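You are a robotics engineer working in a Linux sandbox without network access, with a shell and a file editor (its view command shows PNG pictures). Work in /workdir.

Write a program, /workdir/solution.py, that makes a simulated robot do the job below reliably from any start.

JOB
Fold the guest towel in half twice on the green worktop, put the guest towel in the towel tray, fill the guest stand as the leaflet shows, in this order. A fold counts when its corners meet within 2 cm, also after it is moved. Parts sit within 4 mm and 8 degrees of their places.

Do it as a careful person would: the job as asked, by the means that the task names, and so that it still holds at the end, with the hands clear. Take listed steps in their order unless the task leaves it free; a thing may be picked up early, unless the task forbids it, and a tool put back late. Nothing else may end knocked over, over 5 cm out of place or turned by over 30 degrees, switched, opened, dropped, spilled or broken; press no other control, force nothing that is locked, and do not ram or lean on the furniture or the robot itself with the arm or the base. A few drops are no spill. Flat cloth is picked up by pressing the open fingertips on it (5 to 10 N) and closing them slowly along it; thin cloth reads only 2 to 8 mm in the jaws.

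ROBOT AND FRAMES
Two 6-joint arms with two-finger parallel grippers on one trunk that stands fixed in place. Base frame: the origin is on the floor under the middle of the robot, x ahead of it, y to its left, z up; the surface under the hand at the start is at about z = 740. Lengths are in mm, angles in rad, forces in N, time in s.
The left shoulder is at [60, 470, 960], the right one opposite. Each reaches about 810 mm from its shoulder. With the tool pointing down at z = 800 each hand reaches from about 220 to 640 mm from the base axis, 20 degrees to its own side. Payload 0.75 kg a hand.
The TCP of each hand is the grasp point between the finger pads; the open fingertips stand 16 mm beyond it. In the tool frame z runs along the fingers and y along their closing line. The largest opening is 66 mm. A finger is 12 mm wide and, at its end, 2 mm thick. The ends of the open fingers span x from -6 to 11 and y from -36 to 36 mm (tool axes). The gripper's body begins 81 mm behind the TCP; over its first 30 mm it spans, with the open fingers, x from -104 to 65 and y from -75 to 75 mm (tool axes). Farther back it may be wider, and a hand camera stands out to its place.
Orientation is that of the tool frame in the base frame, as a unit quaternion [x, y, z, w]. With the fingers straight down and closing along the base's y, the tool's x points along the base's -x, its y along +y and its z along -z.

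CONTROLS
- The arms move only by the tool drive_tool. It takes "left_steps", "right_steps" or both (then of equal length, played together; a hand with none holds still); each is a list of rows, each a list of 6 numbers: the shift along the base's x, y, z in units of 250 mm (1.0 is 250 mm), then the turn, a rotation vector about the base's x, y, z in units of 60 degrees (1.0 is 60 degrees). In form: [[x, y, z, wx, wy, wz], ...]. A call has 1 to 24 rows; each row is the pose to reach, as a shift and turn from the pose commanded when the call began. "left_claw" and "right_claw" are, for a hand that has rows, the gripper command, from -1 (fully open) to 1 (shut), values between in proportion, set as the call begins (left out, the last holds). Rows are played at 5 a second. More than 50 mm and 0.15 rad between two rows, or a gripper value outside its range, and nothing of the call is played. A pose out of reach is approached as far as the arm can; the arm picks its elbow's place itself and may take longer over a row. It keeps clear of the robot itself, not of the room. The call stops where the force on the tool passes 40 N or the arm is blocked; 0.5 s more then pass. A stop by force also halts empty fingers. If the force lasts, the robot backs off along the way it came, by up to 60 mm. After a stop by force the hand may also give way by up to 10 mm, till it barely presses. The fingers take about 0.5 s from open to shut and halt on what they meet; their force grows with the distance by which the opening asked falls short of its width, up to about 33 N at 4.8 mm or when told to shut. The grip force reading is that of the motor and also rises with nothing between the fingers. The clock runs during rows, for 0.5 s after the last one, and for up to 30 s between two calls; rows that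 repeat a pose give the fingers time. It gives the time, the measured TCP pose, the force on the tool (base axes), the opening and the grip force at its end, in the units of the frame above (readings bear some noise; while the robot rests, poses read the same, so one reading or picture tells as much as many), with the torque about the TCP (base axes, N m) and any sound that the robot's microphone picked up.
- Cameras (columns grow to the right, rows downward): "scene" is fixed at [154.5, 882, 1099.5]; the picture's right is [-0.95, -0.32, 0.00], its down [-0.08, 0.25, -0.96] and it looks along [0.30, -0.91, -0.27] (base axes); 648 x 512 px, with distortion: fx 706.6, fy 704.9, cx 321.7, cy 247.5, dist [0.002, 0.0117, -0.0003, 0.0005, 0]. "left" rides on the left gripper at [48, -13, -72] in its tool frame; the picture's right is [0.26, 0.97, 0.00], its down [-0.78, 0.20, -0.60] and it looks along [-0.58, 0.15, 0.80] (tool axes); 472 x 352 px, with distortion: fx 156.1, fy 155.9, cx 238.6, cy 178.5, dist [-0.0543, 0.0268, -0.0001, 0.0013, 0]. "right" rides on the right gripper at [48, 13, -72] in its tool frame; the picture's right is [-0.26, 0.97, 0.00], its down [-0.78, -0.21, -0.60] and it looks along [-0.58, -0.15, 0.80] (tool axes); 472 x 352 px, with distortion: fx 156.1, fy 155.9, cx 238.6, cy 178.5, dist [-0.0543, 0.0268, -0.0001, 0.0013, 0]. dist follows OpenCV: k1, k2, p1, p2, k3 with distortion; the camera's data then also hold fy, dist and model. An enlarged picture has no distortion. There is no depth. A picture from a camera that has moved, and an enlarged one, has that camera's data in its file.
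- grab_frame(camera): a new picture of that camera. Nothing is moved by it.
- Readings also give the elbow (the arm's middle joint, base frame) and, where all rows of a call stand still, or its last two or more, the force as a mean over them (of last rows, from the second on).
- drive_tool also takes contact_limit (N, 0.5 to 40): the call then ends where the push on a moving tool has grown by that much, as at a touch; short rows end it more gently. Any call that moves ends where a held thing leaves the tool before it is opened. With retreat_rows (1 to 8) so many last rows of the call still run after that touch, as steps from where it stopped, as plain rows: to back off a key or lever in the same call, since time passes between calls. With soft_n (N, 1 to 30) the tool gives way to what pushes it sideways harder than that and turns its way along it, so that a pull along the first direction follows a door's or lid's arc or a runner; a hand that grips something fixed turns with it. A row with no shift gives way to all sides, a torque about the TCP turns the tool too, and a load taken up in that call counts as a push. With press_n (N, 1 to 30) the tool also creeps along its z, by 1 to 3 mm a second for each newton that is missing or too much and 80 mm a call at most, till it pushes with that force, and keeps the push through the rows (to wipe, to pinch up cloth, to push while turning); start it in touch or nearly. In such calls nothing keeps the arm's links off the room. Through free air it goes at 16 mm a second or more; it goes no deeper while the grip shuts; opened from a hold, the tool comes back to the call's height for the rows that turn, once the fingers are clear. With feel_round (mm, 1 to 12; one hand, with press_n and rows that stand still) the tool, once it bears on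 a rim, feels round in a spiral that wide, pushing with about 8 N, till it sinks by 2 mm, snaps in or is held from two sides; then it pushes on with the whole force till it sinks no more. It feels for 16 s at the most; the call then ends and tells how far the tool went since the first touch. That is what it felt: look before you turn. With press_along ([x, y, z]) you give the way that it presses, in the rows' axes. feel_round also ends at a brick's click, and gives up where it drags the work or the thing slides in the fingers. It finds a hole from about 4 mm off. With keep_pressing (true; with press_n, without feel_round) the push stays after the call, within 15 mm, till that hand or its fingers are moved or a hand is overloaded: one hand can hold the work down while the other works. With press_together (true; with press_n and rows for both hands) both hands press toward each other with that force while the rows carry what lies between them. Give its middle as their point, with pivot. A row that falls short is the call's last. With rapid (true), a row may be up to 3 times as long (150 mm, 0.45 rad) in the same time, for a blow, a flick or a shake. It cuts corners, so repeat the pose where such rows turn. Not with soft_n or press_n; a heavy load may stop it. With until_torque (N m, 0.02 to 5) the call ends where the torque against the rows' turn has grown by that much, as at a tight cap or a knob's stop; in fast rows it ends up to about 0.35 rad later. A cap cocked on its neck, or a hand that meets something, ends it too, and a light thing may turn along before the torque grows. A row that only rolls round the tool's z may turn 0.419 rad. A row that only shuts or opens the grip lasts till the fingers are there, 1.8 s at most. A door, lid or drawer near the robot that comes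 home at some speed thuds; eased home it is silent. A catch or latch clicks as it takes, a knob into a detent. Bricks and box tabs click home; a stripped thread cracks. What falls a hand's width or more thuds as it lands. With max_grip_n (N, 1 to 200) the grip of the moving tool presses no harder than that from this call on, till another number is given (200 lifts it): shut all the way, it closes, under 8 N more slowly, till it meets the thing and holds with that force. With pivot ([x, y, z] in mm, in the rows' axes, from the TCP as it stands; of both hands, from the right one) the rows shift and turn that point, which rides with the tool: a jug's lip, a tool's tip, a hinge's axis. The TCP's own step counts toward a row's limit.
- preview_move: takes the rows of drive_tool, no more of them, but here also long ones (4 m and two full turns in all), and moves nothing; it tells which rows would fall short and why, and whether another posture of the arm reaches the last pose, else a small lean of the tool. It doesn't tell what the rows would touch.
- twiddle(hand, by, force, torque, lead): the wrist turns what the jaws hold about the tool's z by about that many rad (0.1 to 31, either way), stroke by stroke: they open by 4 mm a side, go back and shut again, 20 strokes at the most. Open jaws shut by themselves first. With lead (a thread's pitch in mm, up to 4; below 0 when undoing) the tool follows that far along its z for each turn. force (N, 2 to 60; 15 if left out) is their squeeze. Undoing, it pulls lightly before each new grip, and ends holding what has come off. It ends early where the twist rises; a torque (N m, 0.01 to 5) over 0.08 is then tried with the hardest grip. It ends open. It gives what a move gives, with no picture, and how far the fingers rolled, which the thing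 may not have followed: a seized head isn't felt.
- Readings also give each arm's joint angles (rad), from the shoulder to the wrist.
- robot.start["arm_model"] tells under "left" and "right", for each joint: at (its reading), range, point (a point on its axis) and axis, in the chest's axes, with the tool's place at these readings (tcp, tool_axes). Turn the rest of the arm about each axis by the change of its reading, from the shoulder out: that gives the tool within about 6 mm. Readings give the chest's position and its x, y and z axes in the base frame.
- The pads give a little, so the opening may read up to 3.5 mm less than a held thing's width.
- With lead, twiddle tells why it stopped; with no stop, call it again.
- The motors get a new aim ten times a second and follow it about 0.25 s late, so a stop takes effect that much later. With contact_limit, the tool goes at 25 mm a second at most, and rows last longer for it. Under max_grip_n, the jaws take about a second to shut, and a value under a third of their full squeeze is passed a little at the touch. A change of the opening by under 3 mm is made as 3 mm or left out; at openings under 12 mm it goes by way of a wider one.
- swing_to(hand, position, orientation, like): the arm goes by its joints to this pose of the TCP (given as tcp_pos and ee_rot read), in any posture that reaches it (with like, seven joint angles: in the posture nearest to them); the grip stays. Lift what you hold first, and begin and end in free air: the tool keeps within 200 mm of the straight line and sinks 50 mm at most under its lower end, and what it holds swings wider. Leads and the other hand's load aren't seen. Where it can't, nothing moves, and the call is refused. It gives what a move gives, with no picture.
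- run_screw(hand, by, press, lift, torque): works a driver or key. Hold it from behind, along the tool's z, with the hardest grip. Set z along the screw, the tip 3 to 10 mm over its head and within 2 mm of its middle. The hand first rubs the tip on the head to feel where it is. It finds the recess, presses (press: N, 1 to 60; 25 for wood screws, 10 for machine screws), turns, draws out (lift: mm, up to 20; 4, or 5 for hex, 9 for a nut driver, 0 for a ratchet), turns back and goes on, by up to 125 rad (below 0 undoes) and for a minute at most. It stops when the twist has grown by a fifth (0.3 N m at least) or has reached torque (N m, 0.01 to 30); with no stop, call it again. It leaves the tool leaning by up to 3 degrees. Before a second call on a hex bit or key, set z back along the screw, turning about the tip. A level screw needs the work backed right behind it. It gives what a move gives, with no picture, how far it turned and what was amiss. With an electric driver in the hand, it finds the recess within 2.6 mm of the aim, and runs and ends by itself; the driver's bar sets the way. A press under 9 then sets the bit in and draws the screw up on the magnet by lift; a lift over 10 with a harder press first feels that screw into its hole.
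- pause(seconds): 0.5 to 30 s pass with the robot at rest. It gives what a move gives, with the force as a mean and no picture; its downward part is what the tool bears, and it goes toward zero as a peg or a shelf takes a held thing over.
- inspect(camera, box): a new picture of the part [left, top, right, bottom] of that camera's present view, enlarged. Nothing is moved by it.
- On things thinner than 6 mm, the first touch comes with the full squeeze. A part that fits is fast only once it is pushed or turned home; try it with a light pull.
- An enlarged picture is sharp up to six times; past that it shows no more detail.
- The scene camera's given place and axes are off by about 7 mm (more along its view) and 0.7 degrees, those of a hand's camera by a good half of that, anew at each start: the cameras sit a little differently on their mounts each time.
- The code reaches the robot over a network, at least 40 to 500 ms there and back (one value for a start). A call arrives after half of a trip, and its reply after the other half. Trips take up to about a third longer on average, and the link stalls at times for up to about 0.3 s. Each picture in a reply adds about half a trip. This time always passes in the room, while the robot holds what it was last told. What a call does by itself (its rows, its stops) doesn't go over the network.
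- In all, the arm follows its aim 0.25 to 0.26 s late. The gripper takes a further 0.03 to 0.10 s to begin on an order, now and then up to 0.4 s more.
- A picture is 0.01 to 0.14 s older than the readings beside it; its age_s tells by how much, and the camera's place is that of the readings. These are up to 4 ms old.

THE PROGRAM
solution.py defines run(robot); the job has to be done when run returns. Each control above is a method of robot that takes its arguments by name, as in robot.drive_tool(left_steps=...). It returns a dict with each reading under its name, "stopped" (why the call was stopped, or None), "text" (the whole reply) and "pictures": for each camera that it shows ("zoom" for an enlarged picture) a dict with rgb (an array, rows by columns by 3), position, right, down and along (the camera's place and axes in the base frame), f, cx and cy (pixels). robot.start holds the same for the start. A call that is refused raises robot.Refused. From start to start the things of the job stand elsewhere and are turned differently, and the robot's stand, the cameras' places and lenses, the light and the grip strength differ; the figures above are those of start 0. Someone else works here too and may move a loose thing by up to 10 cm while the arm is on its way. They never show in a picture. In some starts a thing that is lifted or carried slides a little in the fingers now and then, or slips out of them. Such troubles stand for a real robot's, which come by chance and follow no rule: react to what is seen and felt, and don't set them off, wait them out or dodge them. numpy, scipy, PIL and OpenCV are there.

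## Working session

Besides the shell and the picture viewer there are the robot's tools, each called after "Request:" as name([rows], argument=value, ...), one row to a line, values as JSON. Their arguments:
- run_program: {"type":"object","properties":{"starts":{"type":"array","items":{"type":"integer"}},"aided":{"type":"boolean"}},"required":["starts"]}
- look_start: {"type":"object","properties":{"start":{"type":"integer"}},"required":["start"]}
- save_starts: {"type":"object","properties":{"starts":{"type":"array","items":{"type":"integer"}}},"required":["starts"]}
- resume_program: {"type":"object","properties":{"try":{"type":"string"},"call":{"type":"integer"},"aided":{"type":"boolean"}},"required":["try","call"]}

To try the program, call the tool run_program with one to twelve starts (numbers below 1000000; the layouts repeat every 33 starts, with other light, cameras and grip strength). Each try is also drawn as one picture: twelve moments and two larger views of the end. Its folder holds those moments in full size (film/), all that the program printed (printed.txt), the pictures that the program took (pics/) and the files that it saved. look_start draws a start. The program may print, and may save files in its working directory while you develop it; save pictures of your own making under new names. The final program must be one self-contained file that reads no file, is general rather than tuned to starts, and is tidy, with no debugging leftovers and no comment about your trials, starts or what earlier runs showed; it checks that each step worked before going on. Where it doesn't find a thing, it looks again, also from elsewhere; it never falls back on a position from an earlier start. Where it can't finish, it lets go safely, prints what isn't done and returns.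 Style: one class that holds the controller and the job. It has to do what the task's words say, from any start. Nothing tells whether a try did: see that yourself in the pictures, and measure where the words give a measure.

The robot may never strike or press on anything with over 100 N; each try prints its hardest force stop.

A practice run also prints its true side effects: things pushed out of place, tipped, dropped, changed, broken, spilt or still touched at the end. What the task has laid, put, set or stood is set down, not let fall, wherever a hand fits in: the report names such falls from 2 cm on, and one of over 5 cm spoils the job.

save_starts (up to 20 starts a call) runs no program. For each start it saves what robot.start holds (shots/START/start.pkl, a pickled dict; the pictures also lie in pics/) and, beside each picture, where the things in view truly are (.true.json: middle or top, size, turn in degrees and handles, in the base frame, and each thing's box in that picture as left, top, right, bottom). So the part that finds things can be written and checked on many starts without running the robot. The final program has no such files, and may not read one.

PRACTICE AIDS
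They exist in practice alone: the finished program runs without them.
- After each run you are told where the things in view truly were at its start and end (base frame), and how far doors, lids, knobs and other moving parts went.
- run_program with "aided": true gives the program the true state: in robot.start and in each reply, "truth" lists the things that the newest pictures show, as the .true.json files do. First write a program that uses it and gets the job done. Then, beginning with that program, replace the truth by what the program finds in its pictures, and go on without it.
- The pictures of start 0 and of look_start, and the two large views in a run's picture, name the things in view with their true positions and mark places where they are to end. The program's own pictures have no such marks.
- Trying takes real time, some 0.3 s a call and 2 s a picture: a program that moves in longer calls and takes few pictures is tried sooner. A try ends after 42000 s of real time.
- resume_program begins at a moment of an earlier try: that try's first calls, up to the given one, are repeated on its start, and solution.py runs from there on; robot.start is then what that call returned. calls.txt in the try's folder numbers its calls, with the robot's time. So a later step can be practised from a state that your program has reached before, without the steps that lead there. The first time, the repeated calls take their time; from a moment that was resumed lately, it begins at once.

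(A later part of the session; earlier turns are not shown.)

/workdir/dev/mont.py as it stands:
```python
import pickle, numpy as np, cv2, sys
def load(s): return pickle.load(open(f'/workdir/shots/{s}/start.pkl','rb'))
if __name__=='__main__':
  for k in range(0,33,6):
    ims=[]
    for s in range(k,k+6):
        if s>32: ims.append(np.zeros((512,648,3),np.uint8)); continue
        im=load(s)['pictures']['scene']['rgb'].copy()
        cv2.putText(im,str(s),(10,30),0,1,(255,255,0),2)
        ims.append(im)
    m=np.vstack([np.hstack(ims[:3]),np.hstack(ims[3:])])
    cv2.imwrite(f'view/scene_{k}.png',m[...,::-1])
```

View /workdir/view/scene_0.png

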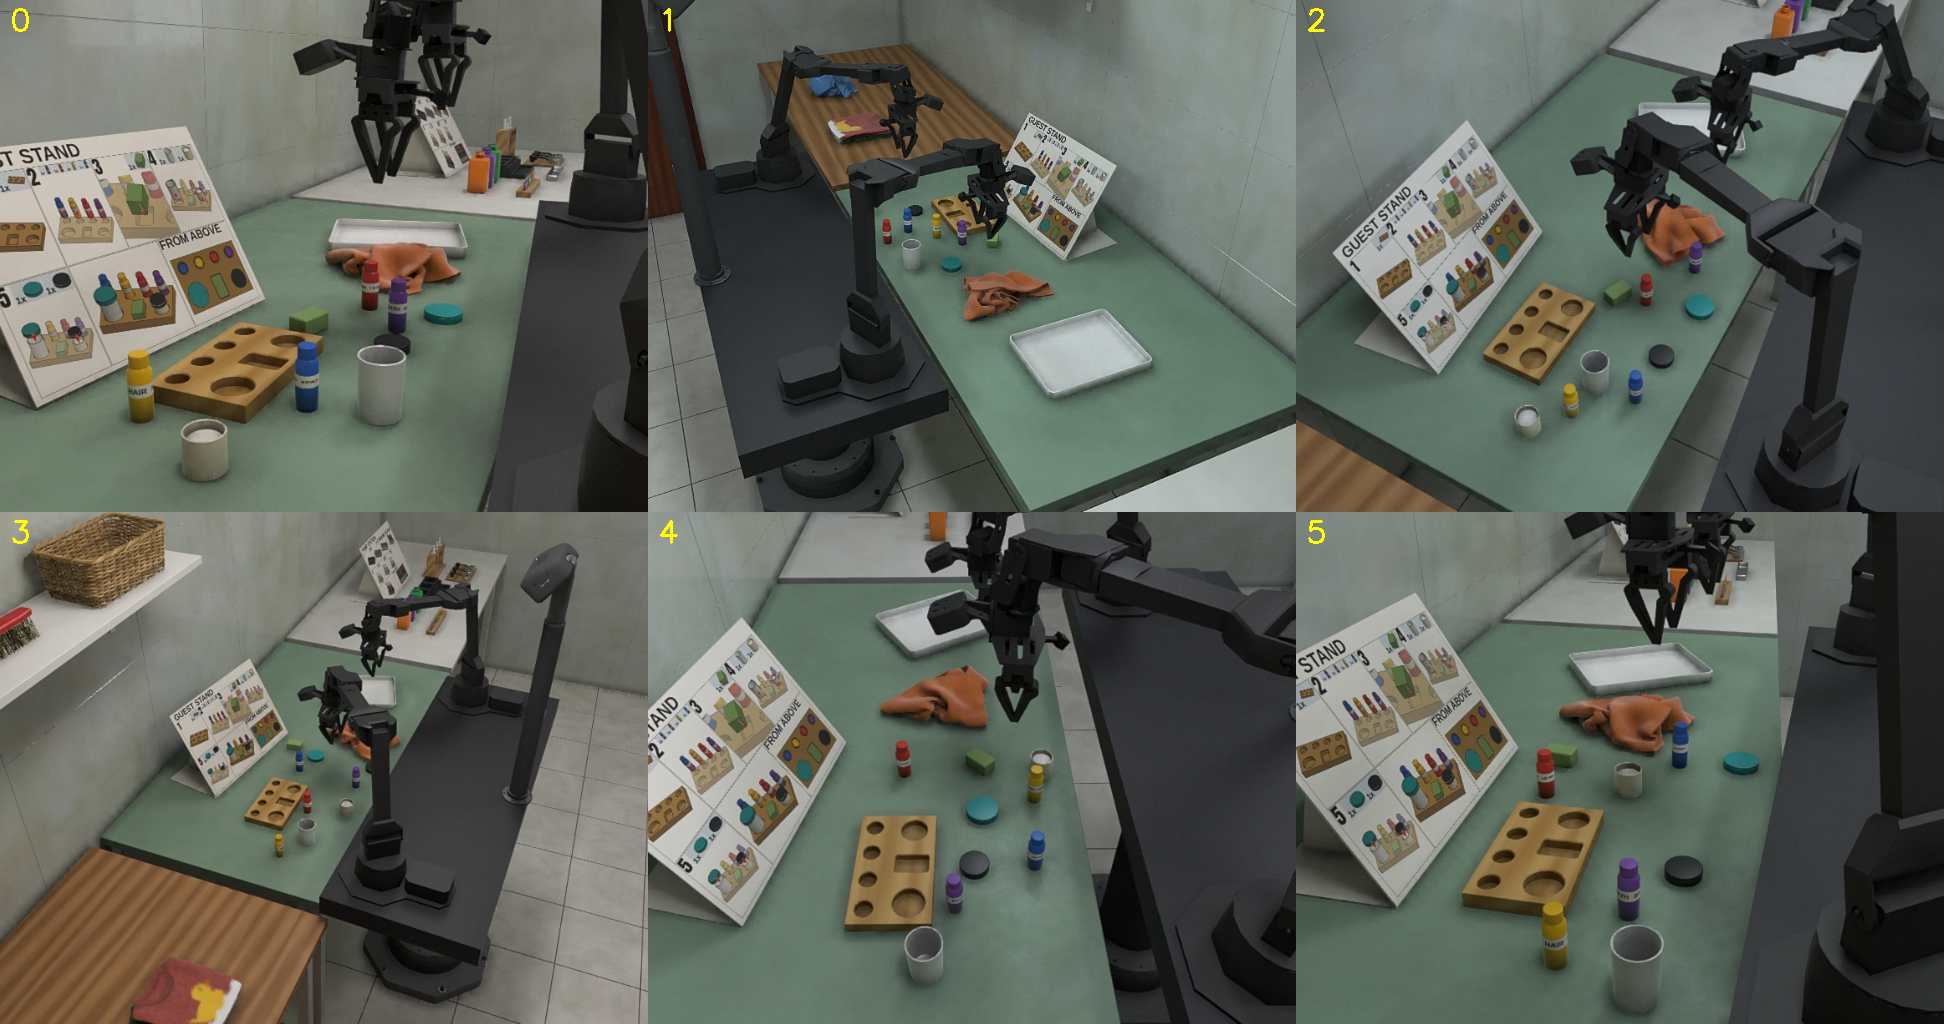

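View /workdir/view/scene_6.png

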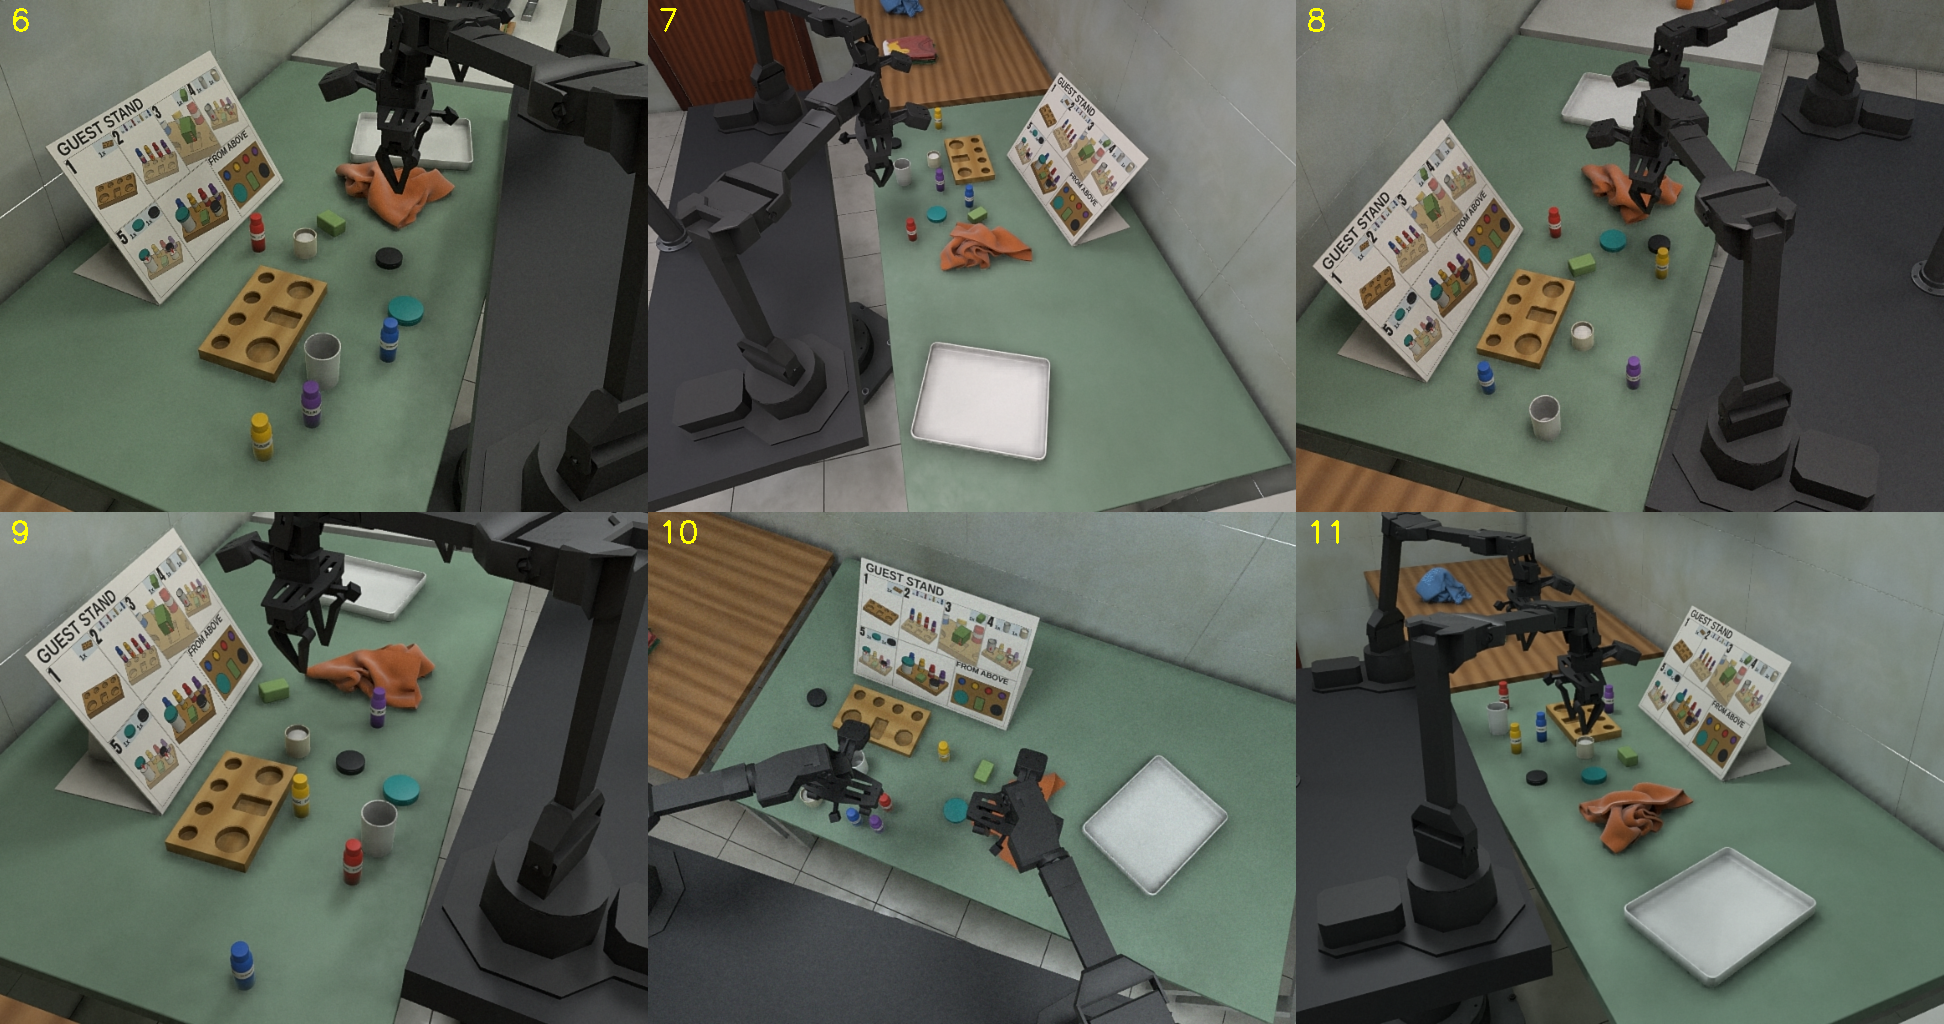

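View /workdir/view/scene_18.png

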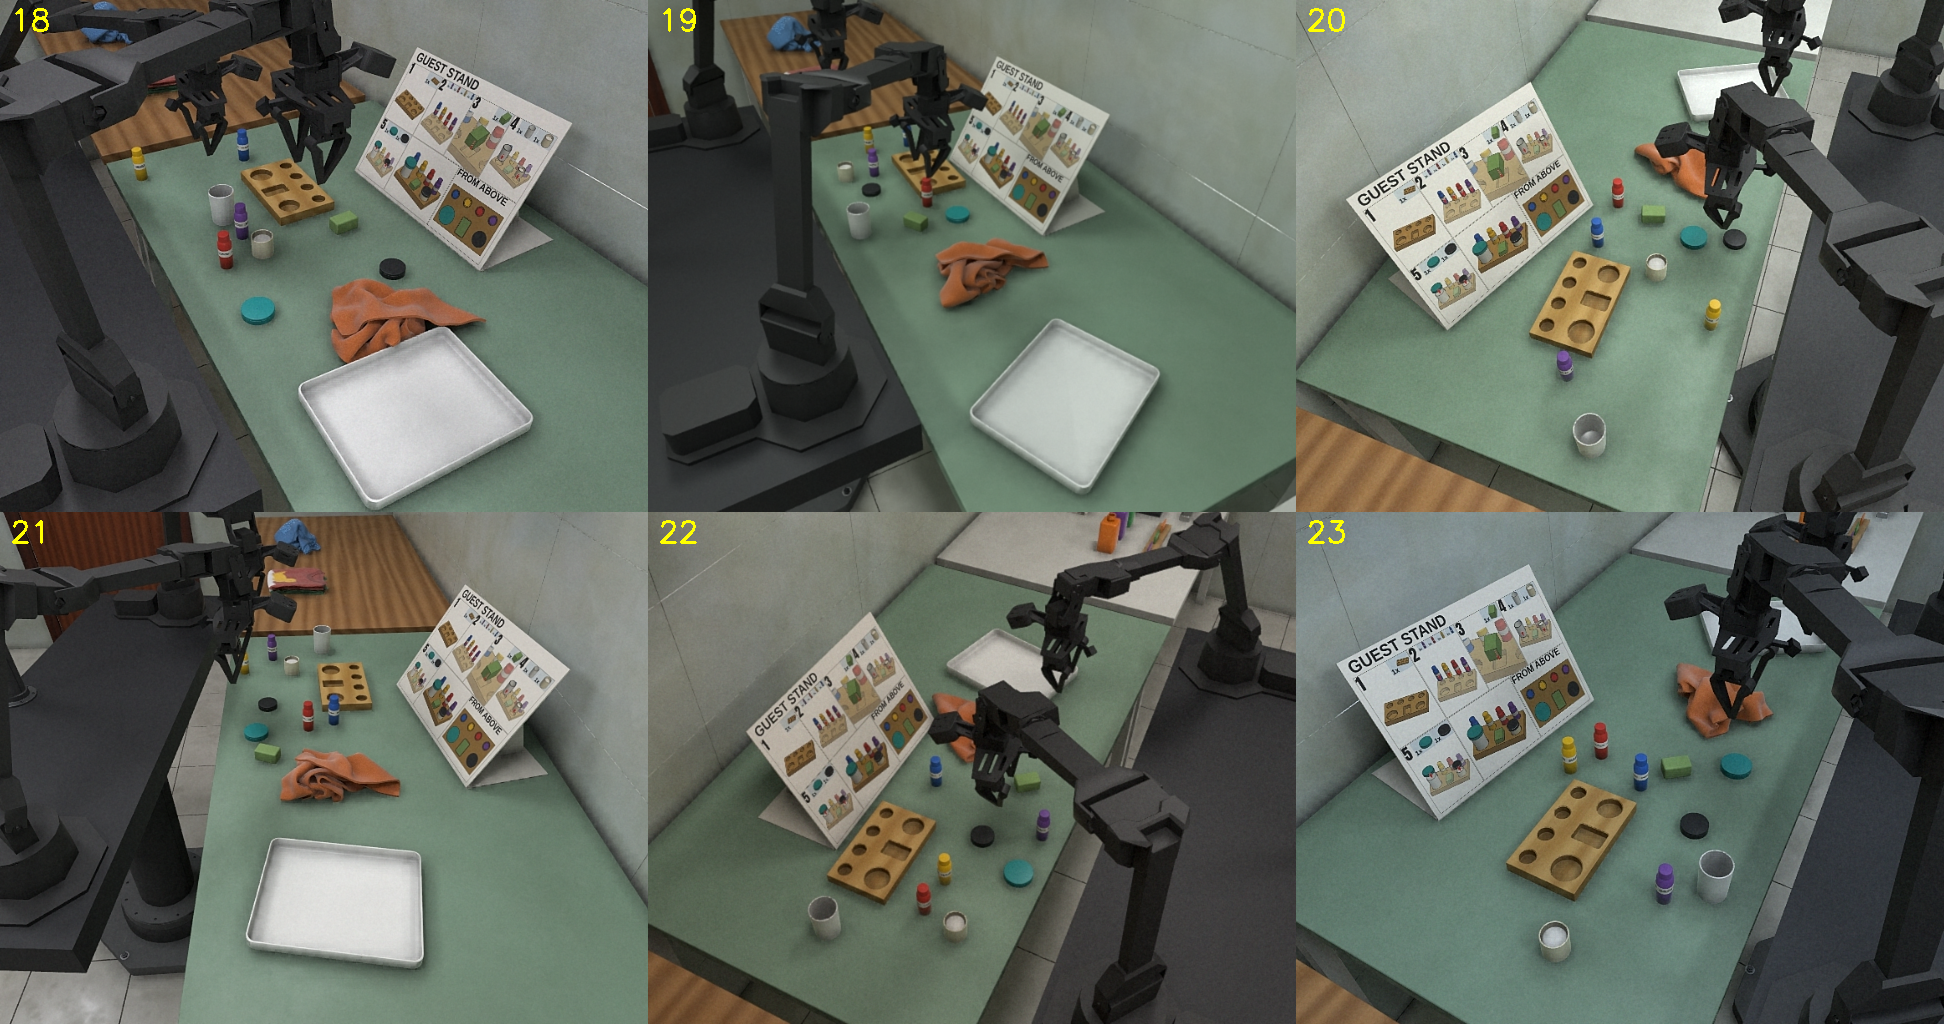

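```bash
cd /workdir; python3 - <<'E'
import sys; sys.path.insert(0,'dev')
from mont import load
import numpy as np
np.set_printoptions(suppress=True,linewidth=200,precision=2)
for s in range(33):
    d=load(s); p=d['pictures']['scene']; l=d['pictures']['left']
    print(s,p['position'],p['along'],p['f'],p['rgb'].shape[:2],'|',l['f'],l['rgb'].shape[:2],np.round(d['left_tcp_pos']),np.round(d['right_tcp_pos']),d['arm_model']['left']['point'][1], d['chest position'])
E
```

```text
0 [ 154.5  882.  1099.5] [ 0.3  -0.91 -0.27] 706.6 (512, 648) | 156.1 (352, 472) [343.  90. 991.] [ 316. -161. 1058.] [60.0, 470.0, 0.0] [0.2, -0.1, 959.9]
1 [ -209.5 -1564.3  1866. ] [ 0.34  0.77 -0.55] 706.6 (512, 648) | 156.1 (352, 472) [ 344.   88. 1042.] [ 398. -314. 1005.] [60.0, 470.0, 0.0] [0.0, 0.1, 960.1]
2 [  97.9 1053.3 1823.5] [ 0.29 -0.65 -0.71] 706.6 (512, 648) | 156.1 (352, 472) [ 402.  284. 1043.] [ 350.  -47. 1002.] [60.0, 470.0, 0.0] [-0.1, 0.1, 959.9]
3 [-319.5 1734.3 2210.2] [ 0.32 -0.74 -0.59] 706.6 (512, 648) | 156.1 (352, 472) [ 322.  147. 1012.] [ 318. -156. 1070.] [60.0, 470.0, 0.0] [0.1, 0.1, 960.1]
4 [ 426.   825.9 1508.9] [-0.   -0.73 -0.69] 578.8 (512, 648) | 156.1 (352, 472) [ 365.  204. 1038.] [ 386. -162.  954.] [60.0, 470.0, 0.0] [0.2, -0.2, 959.9]
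5 [ 149.7  890.4 1258.3] [ 0.26 -0.84 -0.47] 666.2 (512, 648) | 156.1 (352, 472) [ 334.  120. 1034.] [ 319. -154. 1027.] [60.0, 470.0, 0.0] [-0.0, 0.1, 959.8]
6 [ 232.   825.  1433.4] [ 0.22 -0.75 -0.63] 594.8 (512, 648) | 156.1 (352, 472) [ 325.  142. 1007.] [ 276.  -88. 1072.] [60.0, 470.0, 0.0] [0.0, 0.2, 960.1]
7 [ 297.4 -858.1 1666.2] [ 0.18  0.6  -0.78] 424.5 (512, 648) | 156.1 (352, 472) [ 334.  119. 1028.] [ 316. -161. 1066.] [60.0, 470.0, 0.0] [-0.1, -0.0, 960.1]
8 [  72.5 1039.7 1855. ] [ 0.23 -0.65 -0.72] 706.6 (512, 648) | 156.1 (352, 472) [ 327.  138. 1004.] [345. -80. 983.] [60.0, 470.0, 0.0] [0.2, -0.0, 960.0]
9 [ 108.   969.6 1485.1] [ 0.29 -0.67 -0.69] 650.2 (512, 648) | 156.1 (352, 472) [ 412.  327. 1020.] [343. -87. 994.] [60.0, 470.0, 0.0] [0.2, 0.1, 960.0]
10 [ 102.8 -233.2 1952. ] [ 0.36  0.12 -0.92] 543.7 (512, 648) | 156.1 (352, 472) [343.  86. 977.] [ 355. -221. 1028.] [60.0, 470.0, 0.0] [0.1, -0.0, 959.9]
11 [   -2.7 -1326.1  1583.7] [ 0.31  0.8  -0.51] 706.6 (512, 648) | 156.1 (352, 472) [ 335.  116. 1028.] [ 348. -233.  994.] [60.0, 470.0, 0.0] [-0.1, -0.1, 959.8]
12 [ 154.  -886.3 1554.5] [ 0.31  0.69 -0.66] 547.0 (512, 648) | 156.1 (352, 472) [ 366.  202. 1042.] [ 345.  -78. 1012.] [60.0, 470.0, 0.0] [-0.1, -0.1, 960.0]
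13 [ 109.6 -649.8 1669.4] [ 0.33  0.56 -0.76] 537.9 (512, 648) | 156.1 (352, 472) [418. 289. 978.] [349. -57. 977.] [60.0, 470.0, 0.0] [-0.1, 0.1, 960.0]
14 [-138.9 -608.8 1993.2] [ 0.42  0.43 -0.8 ] 706.6 (512, 648) | 156.1 (352, 472) [429. 335. 979.] [ 338. -104.  991.] [60.0, 470.0, 0.0] [0.0, 0.1, 959.9]
15 [ 252.2 -798.6 1722.8] [ 0.23  0.59 -0.77] 483.2 (512, 648) | 156.1 (352, 472) [ 352.  225. 1044.] [353. -24. 953.] [60.0, 470.0, 0.0] [0.1, -0.1, 960.0]
16 [   4.7  866.2 1992.5] [ 0.28 -0.52 -0.81] 706.6 (512, 648) | 156.1 (352, 472) [ 337.  248. 1060.] [ 279.  -77. 1072.] [60.0, 470.0, 0.0] [0.1, 0.1, 960.0]
17 [-154.9 1023.6 1665. ] [ 0.41 -0.69 -0.6 ] 706.6 (512, 648) | 156.1 (352, 472) [ 321.  151. 1033.] [ 326. -139. 1057.] [60.0, 470.0, 0.0] [-0.0, -0.2, 959.8]
18 [  51.6 -961.1 1476.3] [ 0.38  0.69 -0.62] 609.4 (512, 648) | 156.1 (352, 472) [353.  -1. 952.] [ 378. -353. 1073.] [60.0, 470.0, 0.0] [0.0, 0.2, 960.0]
19 [   14.1 -1040.1  1502.7] [ 0.37  0.7  -0.61] 559.8 (512, 648) | 156.1 (352, 472) [ 282.   70. 1083.] [ 375. -184.  990.] [60.0, 470.0, 0.0] [0.1, 0.2, 959.8]
20 [ 247.4  740.6 1635.2] [ 0.25 -0.57 -0.78] 528.7 (512, 648) | 156.1 (352, 472) [ 324.  142. 1007.] [ 324. -143. 1063.] [60.0, 470.0, 0.0] [-0.1, -0.1, 960.0]
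21 [ 520.8 -944.1 1464.9] [-0.02  0.77 -0.64] 501.6 (512, 648) | 156.1 (352, 472) [ 331.  125. 1005.] [ 334. -118.  995.] [60.0, 470.0, 0.0] [-0.0, -0.1, 959.9]
22 [  72.3  967.9 1879.7] [ 0.28 -0.63 -0.73] 706.6 (512, 648) | 156.1 (352, 472) [353. 225. 996.] [ 346.  -75. 1007.] [60.0, 470.0, 0.0] [-0.1, 0.0, 959.9]
23 [ 165.4  788.2 1510.2] [ 0.34 -0.64 -0.69] 584.9 (512, 648) | 156.1 (352, 472) [ 321.  149. 1023.] [ 283.  -63. 1044.] [60.0, 470.0, 0.0] [-0.1, -0.1, 960.0]
24 [ 266.7   -8.6 1904.7] [ 0.19 -0.02 -0.98] 632.0 (512, 648) | 156.1 (352, 472) [ 331.  125. 1018.] [ 366. -202. 1009.] [60.0, 470.0, 0.0] [0.1, 0.1, 960.0]
25 [-345.8 -682.4 1953.8] [ 0.5   0.47 -0.73] 677.7 (512, 648) | 156.1 (352, 472) [ 356.  219. 1029.] [343. -86. 975.] [60.0, 470.0, 0.0] [0.2, 0.0, 960.1]
26 [ 132.8 1097.  1678.6] [ 0.27 -0.72 -0.64] 706.6 (512, 648) | 156.1 (352, 472) [469. 320. 978.] [ 341.  -95. 1028.] [60.0, 470.0, 0.0] [0.2, 0.0, 960.0]
27 [  79.2 -743.5 2066.6] [ 0.28  0.48 -0.83] 626.8 (512, 648) | 156.1 (352, 472) [ 306.  180. 1069.] [ 345.  -77. 1017.] [60.0, 470.0, 0.0] [-0.0, 0.0, 959.8]
28 [  90.4  667.4 1544.8] [ 0.34 -0.61 -0.71] 548.1 (512, 648) | 156.1 (352, 472) [ 275.   93. 1055.] [ 362. -258. 1020.] [60.0, 470.0, 0.0] [0.1, -0.0, 960.0]
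29 [ 131.2 -953.7 1521. ] [ 0.28  0.73 -0.62] 573.8 (512, 648) | 156.1 (352, 472) [ 322.  147. 1025.] [ 360. -213. 1040.] [60.0, 470.0, 0.0] [-0.0, -0.0, 959.9]
30 [ -50.7 -819.5 2010.3] [ 0.33  0.53 -0.78] 706.6 (512, 648) | 156.1 (352, 472) [ 406.  321. 1003.] [ 339. -101. 1028.] [60.0, 470.0, 0.0] [0.1, -0.0, 959.9]
31 [-294.3 -510.9 1687.9] [ 0.62  0.42 -0.67] 553.7 (512, 648) | 156.1 (352, 472) [ 447.  377. 1054.] [ 351.  -44. 1013.] [60.0, 470.0, 0.0] [0.1, 0.0, 960.0]
32 [ 197.3 -839.6 1582.9] [ 0.26  0.68 -0.69] 555.8 (512, 648) | 156.1 (352, 472) [ 330.  129. 1016.] [ 334. -118. 1007.] [60.0, 470.0, 0.0] [-0.1, -0.0, 960.3]
```

```bash
cd /workdir; which gcc g++ cc clang; python3 -V; pip list 2>/dev/null | head -40; cat > solution.py <<'E'
import numpy as np, pickle, time
def run(robot):
    print([a for a in dir(robot) if not a.startswith('_')])
    print(robot.start.keys())
    print(robot.start.get('truth'))
    r=robot.inspect(camera='scene', box=[845-648,550-512,1050-648,735-512])
    print(r['text'], {k:v for k,v in r['pictures']['zoom'].items() if k!='rgb'}, r['pictures']['zoom']['rgb'].shape)
    r=robot.drive_tool(right_steps=[[0,-0.15*i,0,0,0,0] for i in range(1,6)])
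    print(r['text'], r.keys(), r['pictures'].keys())
    print(r.get('truth'))
    r=robot.inspect(camera='scene', box=[300,240,440,370])
    print(r['text'])
    r=robot.inspect(camera='right', box=[236,60,472,236])
    print(r['text'], {k:v for k,v in r['pictures']['zoom'].items() if k!='rgb'}, r['pictures']['zoom']['rgb'].shape)
    r=robot.inspect(camera='left', box=[180,100,330,212])
    print(r['text'])
    r=robot.grab_frame(camera='right')
    print(r['text'])
    r=robot.preview_move(right_steps=[[0.5,0,0,0,0,0],[2,0,0,0,0,0]])
    print(r)
    r=robot.pause(seconds=0.5)
    print(r)
E
```

```text
Python 3.13.15which: no gcc in (/usr/local/sbin:/usr/local/bin:/usr/sbin:/usr/bin:/sbin:/bin)
which: no g++ in (/usr/local/sbin:/usr/local/bin:/usr/sbin:/usr/bin:/sbin:/bin)
which: no cc in (/usr/local/sbin:/usr/local/bin:/usr/sbin:/usr/bin:/sbin:/bin)
which: no clang in (/usr/local/sbin:/usr/local/bin:/usr/sbin:/usr/bin:/sbin:/bin)
```

Request:
run_program(starts=[10], aided=true)

```text
start 10: the program ran to its end; ended at 4 s after 8 calls; force stops 0; side effects: none; picture: runs/003_start10/film.png
truly, at the start (base frame, mm): guest towel middle [476.0, -231.0, 763.0], its own corners [[387.0, -217.0, 743.0], [466.0, -293.0, 743.0], [593.0, -313.0, 743.0], [403.0, -239.0, 799.0]], 23% lying open; green worktop top [648.0, -191.0, 740.0], turned -94.0 degrees; towel tray top [558.0, -526.0, 744.0], turned -120.0 degrees; cotton pot middle [376.0, 237.0, 761.0], turned 20.0 degrees; guest tumbler middle [479.0, 166.0, 776.0], turned -140.0 degrees; wrapped guest soap middle [558.0, -121.0, 754.0], turned 82.0 degrees; blue miniature middle [358.0, 120.0, 777.0], turned -158.0 degrees; yellow miniature middle [570.0, -18.0, 777.0], turned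 8.0 degrees; red miniature middle [411.0, 66.0, 777.0], turned 4.0 degrees; purple miniature middle [358.0, 66.0, 777.0], turned 132.0 degrees; pot lid middle [624.0, 338.0, 747.0], turned 63.0 degrees; tumbler cover middle [450.0, -87.0, 747.0], turned -161.0 degrees; guest stand middle [613.0, 158.0, 751.0], turned -94.0 degrees
truly, at the end (base frame, mm): guest towel middle [476.0, -231.0, 763.0], its own corners [[387.0, -217.0, 743.0], [466.0, -293.0, 743.0], [593.0, -313.0, 743.0], [403.0, -239.0, 799.0]], 23% lying open; green worktop top [648.0, -191.0, 740.0], turned -94.0 degrees; towel tray top [558.0, -526.0, 744.0], turned -120.0 degrees; cotton pot middle [376.0, 237.0, 761.0], turned 20.0 degrees; guest tumbler middle [479.0, 166.0, 776.0], turned -140.0 degrees; wrapped guest soap middle [558.0, -121.0, 754.0], turned 82.0 degrees; blue miniature middle [358.0, 120.0, 777.0], turned -158.0 degrees; yellow miniature middle [570.0, -18.0, 777.0], turned 8.0 degrees; red miniature middle [411.0, 66.0, 777.0], turned 4.0 degrees; purple miniature middle [358.0, 66.0, 777.0], turned 132.0 degrees; pot lid middle [624.0, 338.0, 747.0], turned 63.0 degrees; tumbler cover middle [450.0, -87.0, 747.0], turned -161.0 degrees; guest stand middle [613.0, 158.0, 751.0], turned -94.0 degrees; towel tray middle [558.0, -526.0, 752.0], turned -120.0 degrees
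0], 'right_tcp_pos': [357.7, -408.6, 1028.9], 'right_ee_rot': [0.001, 1.0, -0.001, -0.01], 'right_contact_force': [11.1, 3.4, 2.9], 'right_mean force': [10.67, 3.16, 2.91], 'right_wrist_torque': [-0.04, -0.06, -0.01], 'right_gripper_width': 65.9, 'right_gripper_force': 0.1, 'right_joint angles': [0.201, -0.162, 0.0, 1.857, 0.002, 1.466, 0.202], 'right_elbow': [70.2, -467.8, 1266.1], 'chest position': [0.1, -0.0, 959.9], 'chest axes': [[1.0, 0.0, 0.0], [0.0, 1.0, 0.0], [0.0, 0.0, 1.0]], 'truth': [{'name': 'guest towel', 'centre': [476.0, -231.0, 763.0], 'corners': [[362.0, -267.0, 747.0], [593.0, -313.0, 743.0], [552.0, -191.0, 767.0], [431.0, -132.0, 758.0]], 'top_z': 812.0, 'own_corners': [[387.0, -217.0, 743.0], [466.0, -293.0, 743.0], [593.0, -313.0, 743.0], [403.0, -239.0, 799.0]], 'lies_open': 0.23}, {'name': 'towel tray', 'top': [558.0, -526.0, 744.0], 'size': [202.0, 262.0], 'yaw': -120.0}, {'name': 'cotton pot', 'centre': [376.0, 237.0, 761.0], 'size': [42.0, 42.0, 42.0], 'yaw': 20.0, 'tilt': 0, 'foot_top_z': [740.0, 782.0]}, {'name': 'guest tumbler', 'centre': [479.0, 166.0, 776.0], 'size': [51.0, 51.0, 72.0], 'yaw': -140.0, 'tilt': 0, 'foot_top_z': [740.0, 812.0]}, {'name': 'wrapped guest soap', 'centre': [558.0, -121.0, 754.0], 'size': [32.0, 52.0, 28.0], 'yaw': 82.0, 'tilt': 0, 'foot_top_z': [740.0, 768.0]}, {'name': 'blue miniature', 'centre': [358.0, 120.0, 777.0], 'size': [26.0, 26.0, 75.0], 'yaw': -158.0, 'tilt': 0, 'foot_top_z': [740.0, 815.0]}, {'name': 'yellow miniature', 'centre': [570.0, -18.0, 777.0], 'size': [26.0, 26.0, 75.0], 'yaw': 8.0, 'tilt': 0, 'foot_top_z': [740.0, 815.0]}, {'name': 'red miniature', 'centre': [411.0, 66.0, 777.0], 'size': [26.0, 26.0, 75.0], 'yaw': 4.0, 'tilt': 0, 'foot_top_z': [740.0, 815.0]}, {'name': 'purple miniature', 'centre':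 [358.0, 66.0, 777.0], 'size': [26.0, 26.0, 75.0], 'yaw': 132.0, 'tilt': 0, 'foot_top_z': [740.0, 815.0]}, {'name': 'pot lid', 'centre': [624.0, 338.0, 747.0], 'size': [49.0, 49.0, 14.0], 'yaw': 63.0, 'tilt': 0, 'foot_top_z': [740.0, 754.0]}, {'name': 'tumbler cover', 'centre': [450.0, -87.0, 747.0], 'size': [58.0, 58.0, 14.0], 'yaw': -161.0, 'tilt': 0, 'foot_top_z': [740.0, 754.0]}, {'name': 'guest stand', 'centre': [613.0, 158.0, 751.0], 'size': [208.0, 126.0, 22.0], 'yaw': -94.0, 'tilt': 0, 'foot_top_z': [740.0, 762.0]}, {'name': 'towel tray', 'centre': [558.0, -526.0, 752.0], 'size': [210.0, 270.0, 25.0], 'yaw': -120.0, 'tilt': 0, 'foot_top_z': [740.0, 765.0]}], 'pictures': {}}
```

```bash
cd /workdir; ls runs runs/003_start10 runs/003_start10/*/; cat runs/003_start10/calls.txt; sed -e "s/{'name'.*//" runs/003_start10/printed.txt | cut -c1-700
```

```text
runs:
003_start10

runs/003_start10:
calls.txt
film
film.png
pics
printed.txt
solution.py

runs/003_start10/film/:
00_0s.png
01_0s.png
02_0s.png
03_0s.png
04_0s.png
05_0s.png
06_4s.png
07_4s.png
08_4s.png
09_4s.png
10_4s.png
11_4s.png

runs/003_start10/pics/:
000_left.json
000_left.png
000_right.json
000_right.png
000_scene.json
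000_scene.png
001_zoom.json
001_zoom.png
003_zoom.json
003_zoom.png
004_zoom.json
004_zoom.png
005_zoom.json
005_zoom.png
006_right.json
006_right.png
1 0.1 s inspect
2 1.8 s drive_tool
3 1.9 s inspect
4 2.1 s inspect
5 2.3 s inspect
6 2.4 s grab_frame
7 2.6 s preview_move
8 3.7 s pause
['Refused', 'start']
dict_keys(['stopped', 'text', 'clock', 'left_tcp_pos', 'left_ee_rot', 'left_contact_force', 'left_wrist_torque', 'left_gripper_width', 'left_gripper_force', 'left_joint angles', 'left_elbow', 'right_tcp_pos', 'right_ee_rot', 'right_contact_force', 'right_wrist_torque', 'right_gripper_width', 'right_gripper_force', 'right_joint angles', 'right_elbow', 'chest position', 'chest axes', 'truth', 'pictures', 'arm_model'])
[
2.77 times; it has an f, cx and cy of its own {'position': array([ 102.8, -233.2, 1952. ]), 'right': array([ 0.309, -0.951,  0.   ]), 'down': array([-0.8794, -0.2858, -0.3808]), 'along': array([ 0.3622,  0.1177, -0.9247]), 'f': 1506.8, 'cx': 385.5, 'cy': 581.3, 'age_s': 0.088} (513, 648, 3)
clock: 1.8
left_tcp_pos: [343.8, 85.3, 976.7]
left_ee_rot: [-0.001, 1.0, 0.005, -0.003]
left_contact_force: [5.7, -8.5, 4.1]
left_wrist_torque: [0.23, 0.15, 0.0]
left_gripper_width: 65.9
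left_gripper_force: 0.1
left_joint angles: [0.935, 0.442, 0.0, 1.229, -0.002, 1.484, 0.935]
left_elbow: [168.3, 324.0, 1206.0]
right_tcp_pos: [357.9, -407.6, 1029.0]
right_ee_rot: [0.0, 1.0, -0.001, -0.009]
right_contact_force: [10.9, 2.5, 3.2]
right_wrist_torque: [-0.03, -0.12, -0.04]
right_gripper_width: 65.9
right_gripper_force: 0.1
right_joint angles: [0.206, -0.162, 0.0, 1.857, 0.002, 1.466, 0.204]
right_elbow: [70.2, -467.8, 1266.1]
right joints allow a turn about the tool's z of: [2.793, -3.142]
chest position: [0.1, -0.0, 959.9]
chest axes: [[1.0, 0.0, 0.0], [0.0, 1.0, 0.0], [0.0, 0.0, 1.0]] dict_keys(['stopped', 'text', 'clock', 'left_tcp_pos', 'left_ee_rot', 'left_contact_force', 'left_wrist_torque', 'left_gripper_width', 'left_gripper_force', 'left_joint angles', 'left_elbow', 'right_tcp_pos', 'right_ee_rot', 'right_contact_force', 'right_wrist_torque', 'right_gripper_width', 'right_gripper_force', 'right_joint angles', 'right_elbow', "right joints allow a turn about the tool's z of", 'chest position', 'chest axes', 'truth', 'pictures']) dict_keys([])
[
3.94 times; it has an f, cx and cy of its own
1.94 times; it has an f, cx and cy of its own {'position': array([ 309.9, -396.1, 1103.1]), 'right': array([ 0.2578,  0.9662, -0.0069]), 'down': array([ 0.7862, -0.2056,  0.5827]), 'along': array([ 0.5615, -0.1557, -0.8127]), 'f': 303.1, 'cx': 15.6, 'cy': 236.2, 'age_s': 0.02} (351, 472, 3)
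3.07 times; it has an f, cx and cy of its own
taken
{'stopped': None, 'text': 'right hand would fall short: row 2 (row 2: the arm is stretched; short by 257.0 mm and 0.0 rad; no clear posture reaches the last pose from here)', 'right hand would fall short': 'row 2 (row 2: the arm is stretched; short by 257.0 mm and 0.0 rad; no clear posture reaches the last pose from here)', 'truth': [
{'stopped': None, 'text': 'clock: 3.7\nleft_tcp_pos: [343.8, 85.3, 976.7]\nleft_ee_rot: [-0.001, 1.0, 0.005, -0.003]\nleft_contact_force: [6.7, -8.2, 4.2]\nleft_mean force: [6.25, -8.72, 4.08]\nleft_wrist_torque: [0.24, 0.17, -0.05]\nleft_gripper_width: 65.9\nleft_gripper_force: 0.1\nleft_joint angles: [0.935, 0.442, 0.0, 1.229, -0.002, 1.484, 0.935]\nleft_elbow: [168.3, 324.0, 1206.0]\nright_tcp_pos: [357.7, -408.6, 1028.9]\nright_ee_rot: [0.001, 1.0, -0.001, -0.01]\nright_contact_force: [11.1, 3.4, 2.9]\nright_mean force: [10.67, 3.16, 2.91]\nright_wrist_torque: [-0.04, -0.06, -0.01]\nright_gripper_width: 65.9\nright_gripper_force: 0.1\nright_joint angles: [0.201, -0.162, 0.0, 1.857, 0.002
```

```bash
cd /workdir; cat > dev/m.py <<'E'
#!/usr/bin/env python3
"""m.py out cols height files... : montage"""
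import sys, cv2, numpy as np, os
def montage(ims,cols,h,labels=None):
    out=[]
    for i,im in enumerate(ims):
        im=cv2.resize(im,(int(im.shape[1]*h/im.shape[0]),h),interpolation=cv2.INTER_AREA if im.shape[0]>h else cv2.INTER_CUBIC)
        if labels: cv2.putText(im,labels[i],(4,16),0,0.5,(0,255,255),1,cv2.LINE_AA)
        out.append(im)
    w=max(i.shape[1] for i in out)
    out=[np.pad(i,((0,0),(0,w-i.shape[1]),(0,0))) for i in out]
    while len(out)%cols: out.append(np.zeros_like(out[0]))
    return np.vstack([np.hstack(out[i:i+cols]) for i in range(0,len(out),cols)])
if __name__=='__main__':
    fs=sys.argv[4:]
    cv2.imwrite('/workdir/view/'+sys.argv[1]+'.png',montage([cv2.imread(f) for f in fs],int(sys.argv[2]),int(sys.argv[3]),[os.path.basename(f)[:-4] for f in fs]))
E
chmod +x dev/m.py; cd runs/003_start10/pics; ../../../dev/m.py a 3 480 001_zoom.png 003_zoom.png 004_zoom.png 005_zoom.png 006_right.png 000_left.png
```

```text
(no output)
```

View /workdir/view/a.png

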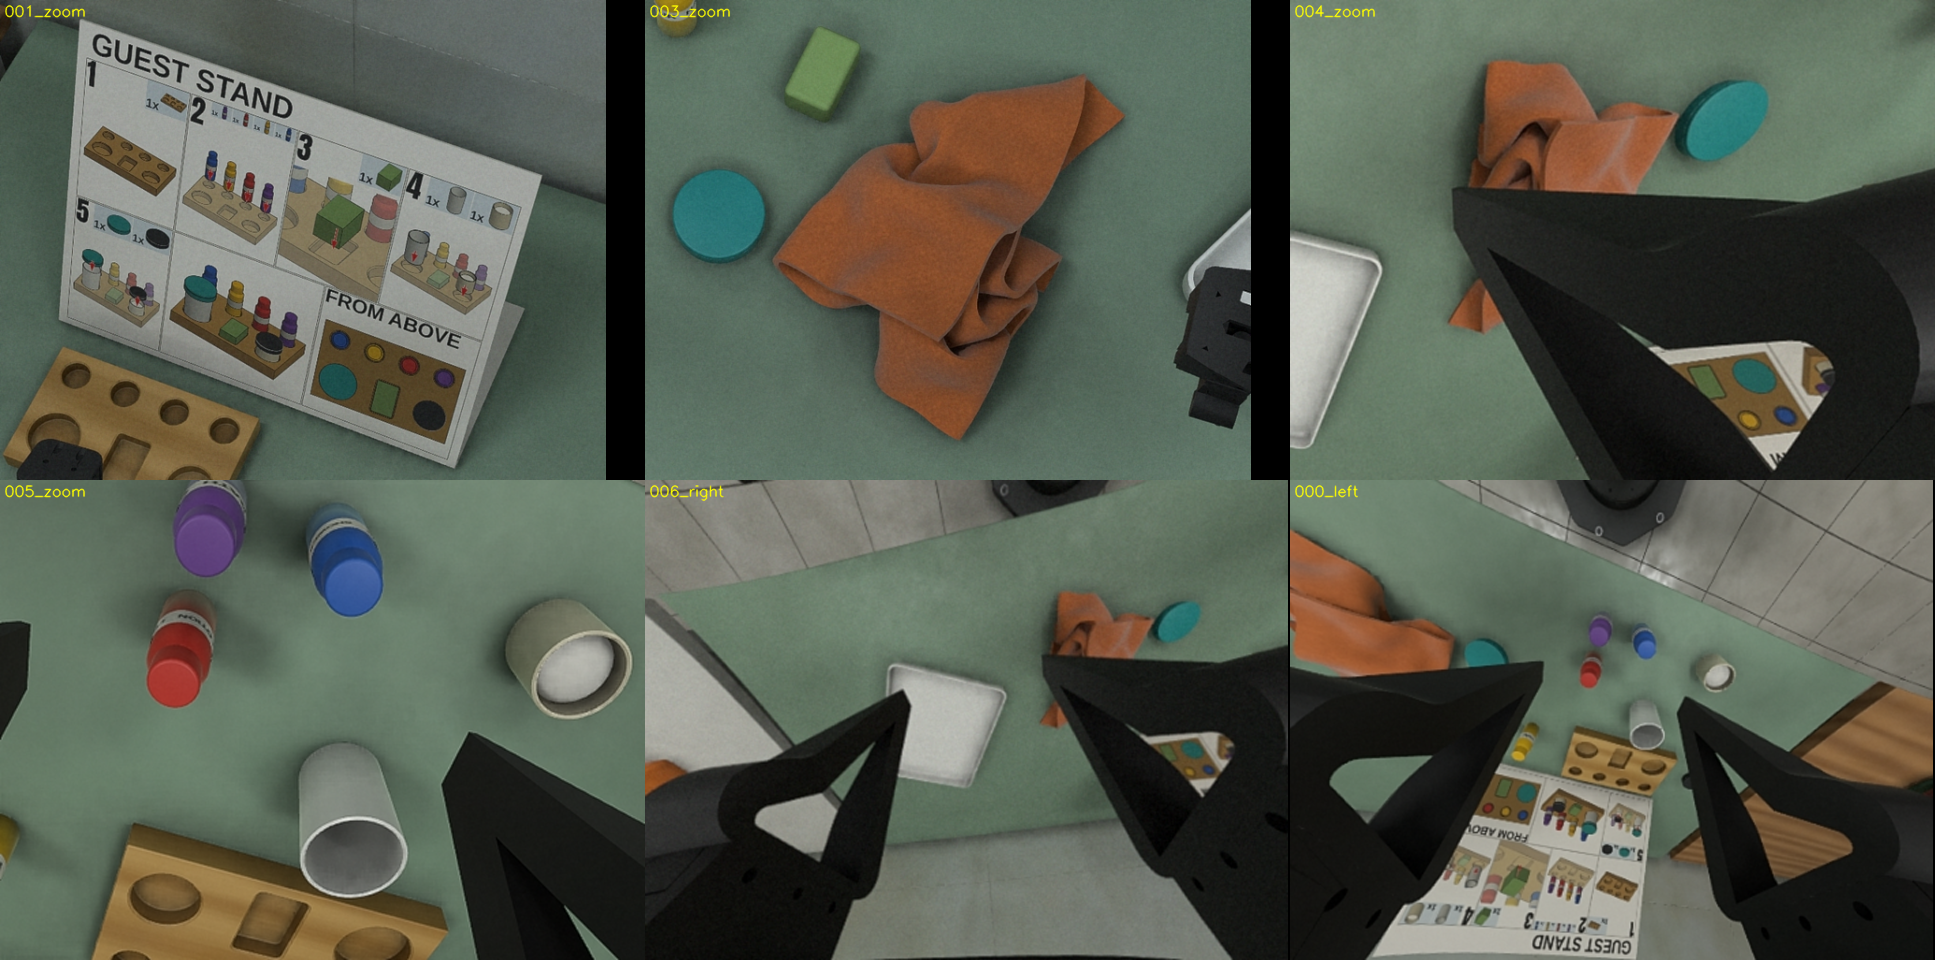

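```bash
cd /workdir; cat > dev/lib0.py <<'E'
import numpy as np, pickle, time, cv2
from scipy.spatial.transform import Rotation as Rot
np.set_printoptions(suppress=True,precision=1,linewidth=200)
DOWN=Rot.from_quat([0,1,0,0])
def orient(yaw=0,tilt=0,tdir=None):
    """yaw deg about z; tilt deg: fingers lean towards heading tdir (default yaw)"""
    if tdir is None: tdir=yaw
    a=np.radians(tdir); ax=np.array([np.sin(a),-np.cos(a),0])
    return Rot.from_rotvec(ax*np.radians(tilt))*Rot.from_euler('z',yaw,degrees=True)*DOWN
class X:
    def __init__(s,robot):
        s.r=robot; s.last=robot.start; s.log=[]; s.t0=time.time(); s.n=0
        s.cmd={h:(s.pos(h),s.rot(h)) for h in('left','right')}
    def pos(s,h): return np.array(s.last[h+'_tcp_pos'],float)
    def rot(s,h): return Rot.from_quat(s.last[h+'_ee_rot'])
    def call(s,name,**k):
        r=getattr(s.r,name)(**k); s.n+=1
        if 'clock' in r: s.last=r
        s.log.append((name,k,{a:b for a,b in r.items()},{h:(v[0].copy(),v[1].as_quat()) for h,v in s.cmd.items()},{a:b for a,b in s.last.items() if a not in('pictures','truth','text')}))
        if r.get('stopped'): print('STOP',s.n,r['stopped'])
        return r
    def path(s,paths,speed=35,claw=None,hold=0,**kw):
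        """paths: hand -> list of (pos,rot) waypoints (equal count); absolute commanded"""
        hs=list(paths); cur={h:s.cmd[h] for h in hs}; rows={h:[] for h in hs}
        for i in range(len(paths[hs[0]])):
            tg={}
            for h in hs:
                p,R=paths[h][i]; tg[h]=(np.array(p,float),R if R is not None else cur[h][1])
            n=int(np.ceil(max(1,max(max(np.linalg.norm(tg[h][0]-cur[h][0])/speed,(tg[h][1]*cur[h][1].inv()).magnitude()/0.13) for h in hs))))
            for h in hs:
                rv=(tg[h][1]*cur[h][1].inv()).as_rotvec()
                for k in range(1,n+1): rows[h].append((cur[h][0]+(tg[h][0]-cur[h][0])*k/n,Rot.from_rotvec(rv*k/n)*cur[h][1]))
                cur[h]=tg[h]
        for h in hs: rows[h]+= [rows[h][-1]]*hold
        for a in range(0,len(rows[hs[0]]),24):
            k=dict(kw)
            for h in hs:
                p0,R0=s.cmd[h]
                k[h+'_steps']=[[float(v) for v in np.r_[(p-p0)/250,(R*R0.inv()).as_rotvec()/np.radians(60)]] for p,R in rows[h][a:a+24]]
                if claw and h in claw: k[h+'_claw']=claw[h]
                s.cmd[h]=rows[h][a:a+24][-1]
            r=s.call('drive_tool',**k)
            if r['stopped']:
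                for h in hs: s.cmd[h]=(s.pos(h),s.rot(h))
                break
        return r
    def go(s,h,p,R=None,claw=None,**kw): return s.path({h:[(p,R)]},claw=None if claw is None else {h:claw},**kw)
    def grip(s,h,c,hold=2,**kw): return s.go(h,s.cmd[h][0],claw=c,hold=hold,**kw)
    def st(s,h,tag=''):
        print(tag,s.n,'t',s.last['clock'],'real %.0f'%(time.time()-s.t0),h,s.pos(h),'err',s.pos(h)-s.cmd[h][0],np.degrees((s.rot(h)*s.cmd[h][1].inv()).as_rotvec()),'F',s.last[h+'_contact_force'],'w',s.last[h+'_gripper_width'],s.last[h+'_gripper_force'])
    def pic(s,c): return s.call('grab_frame',camera=c)
    def zoom(s,c,box): return s.call('inspect',camera=c,box=[int(round(b)) for b in box])
    def truth(s,name,r=None):
        for r in [r] if r else [l[2] for l in s.log[::-1]]+[s.r.start]:
            for t in r.get('truth',[]):
                if t['name']==name: return t
    def save(s): pickle.dump((s.r.start,s.log),open('log.pkl','wb'))
def run(robot):
    x=X(robot)
    try: exp(x)
    finally: x.save()
E
cat > dev/e1.py <<'E'
def exp(x):
    import os; print(os.getcwd(), os.path.exists('/workdir/dev/lib0.py'))
    rng=np.random.default_rng(1)
    x.go('right',[330,-450,1050],orient(0))
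    for p,yaw,tilt in [((330,200,1000),0,0),((430,200,900),0,0),((500,150,880),0,0),((500,250,880),-40,0),((450,150,900),40,0),((450,150,900),-80,0),((400,50,900),0,0),((400,50,900),40,0),((350,350,900),-40,0),((450,150,1000),0,-25),((450,100,900),0,25),((450,400,900),-70,0),((430,200,900),0,0)]:
        x.go('left',p,orient(yaw,tilt),hold=2); x.st('left'); x.pic('left')
    x.go('left',[330,450,1050],orient(0))
    for p,yaw,tilt in [((330,-200,1000),0,0),((400,-100,900),40,0),((400,-50,900),0,0),((450,-100,900),80,0),((500,-200,900),60,0),((350,-50,1000),40,-20),((450,-50,900),45,25),((400,-100,900),40,0)]:
        x.go('right',p,orient(yaw,tilt),hold=2); x.st('right'); x.pic('right')
    for c in [-0.5,0,0.5,1]:
        x.grip('right',c); x.st('right'); x.pic('right')
E
cat dev/lib0.py dev/e1.py > solution.py
```

```text
(no output)
```

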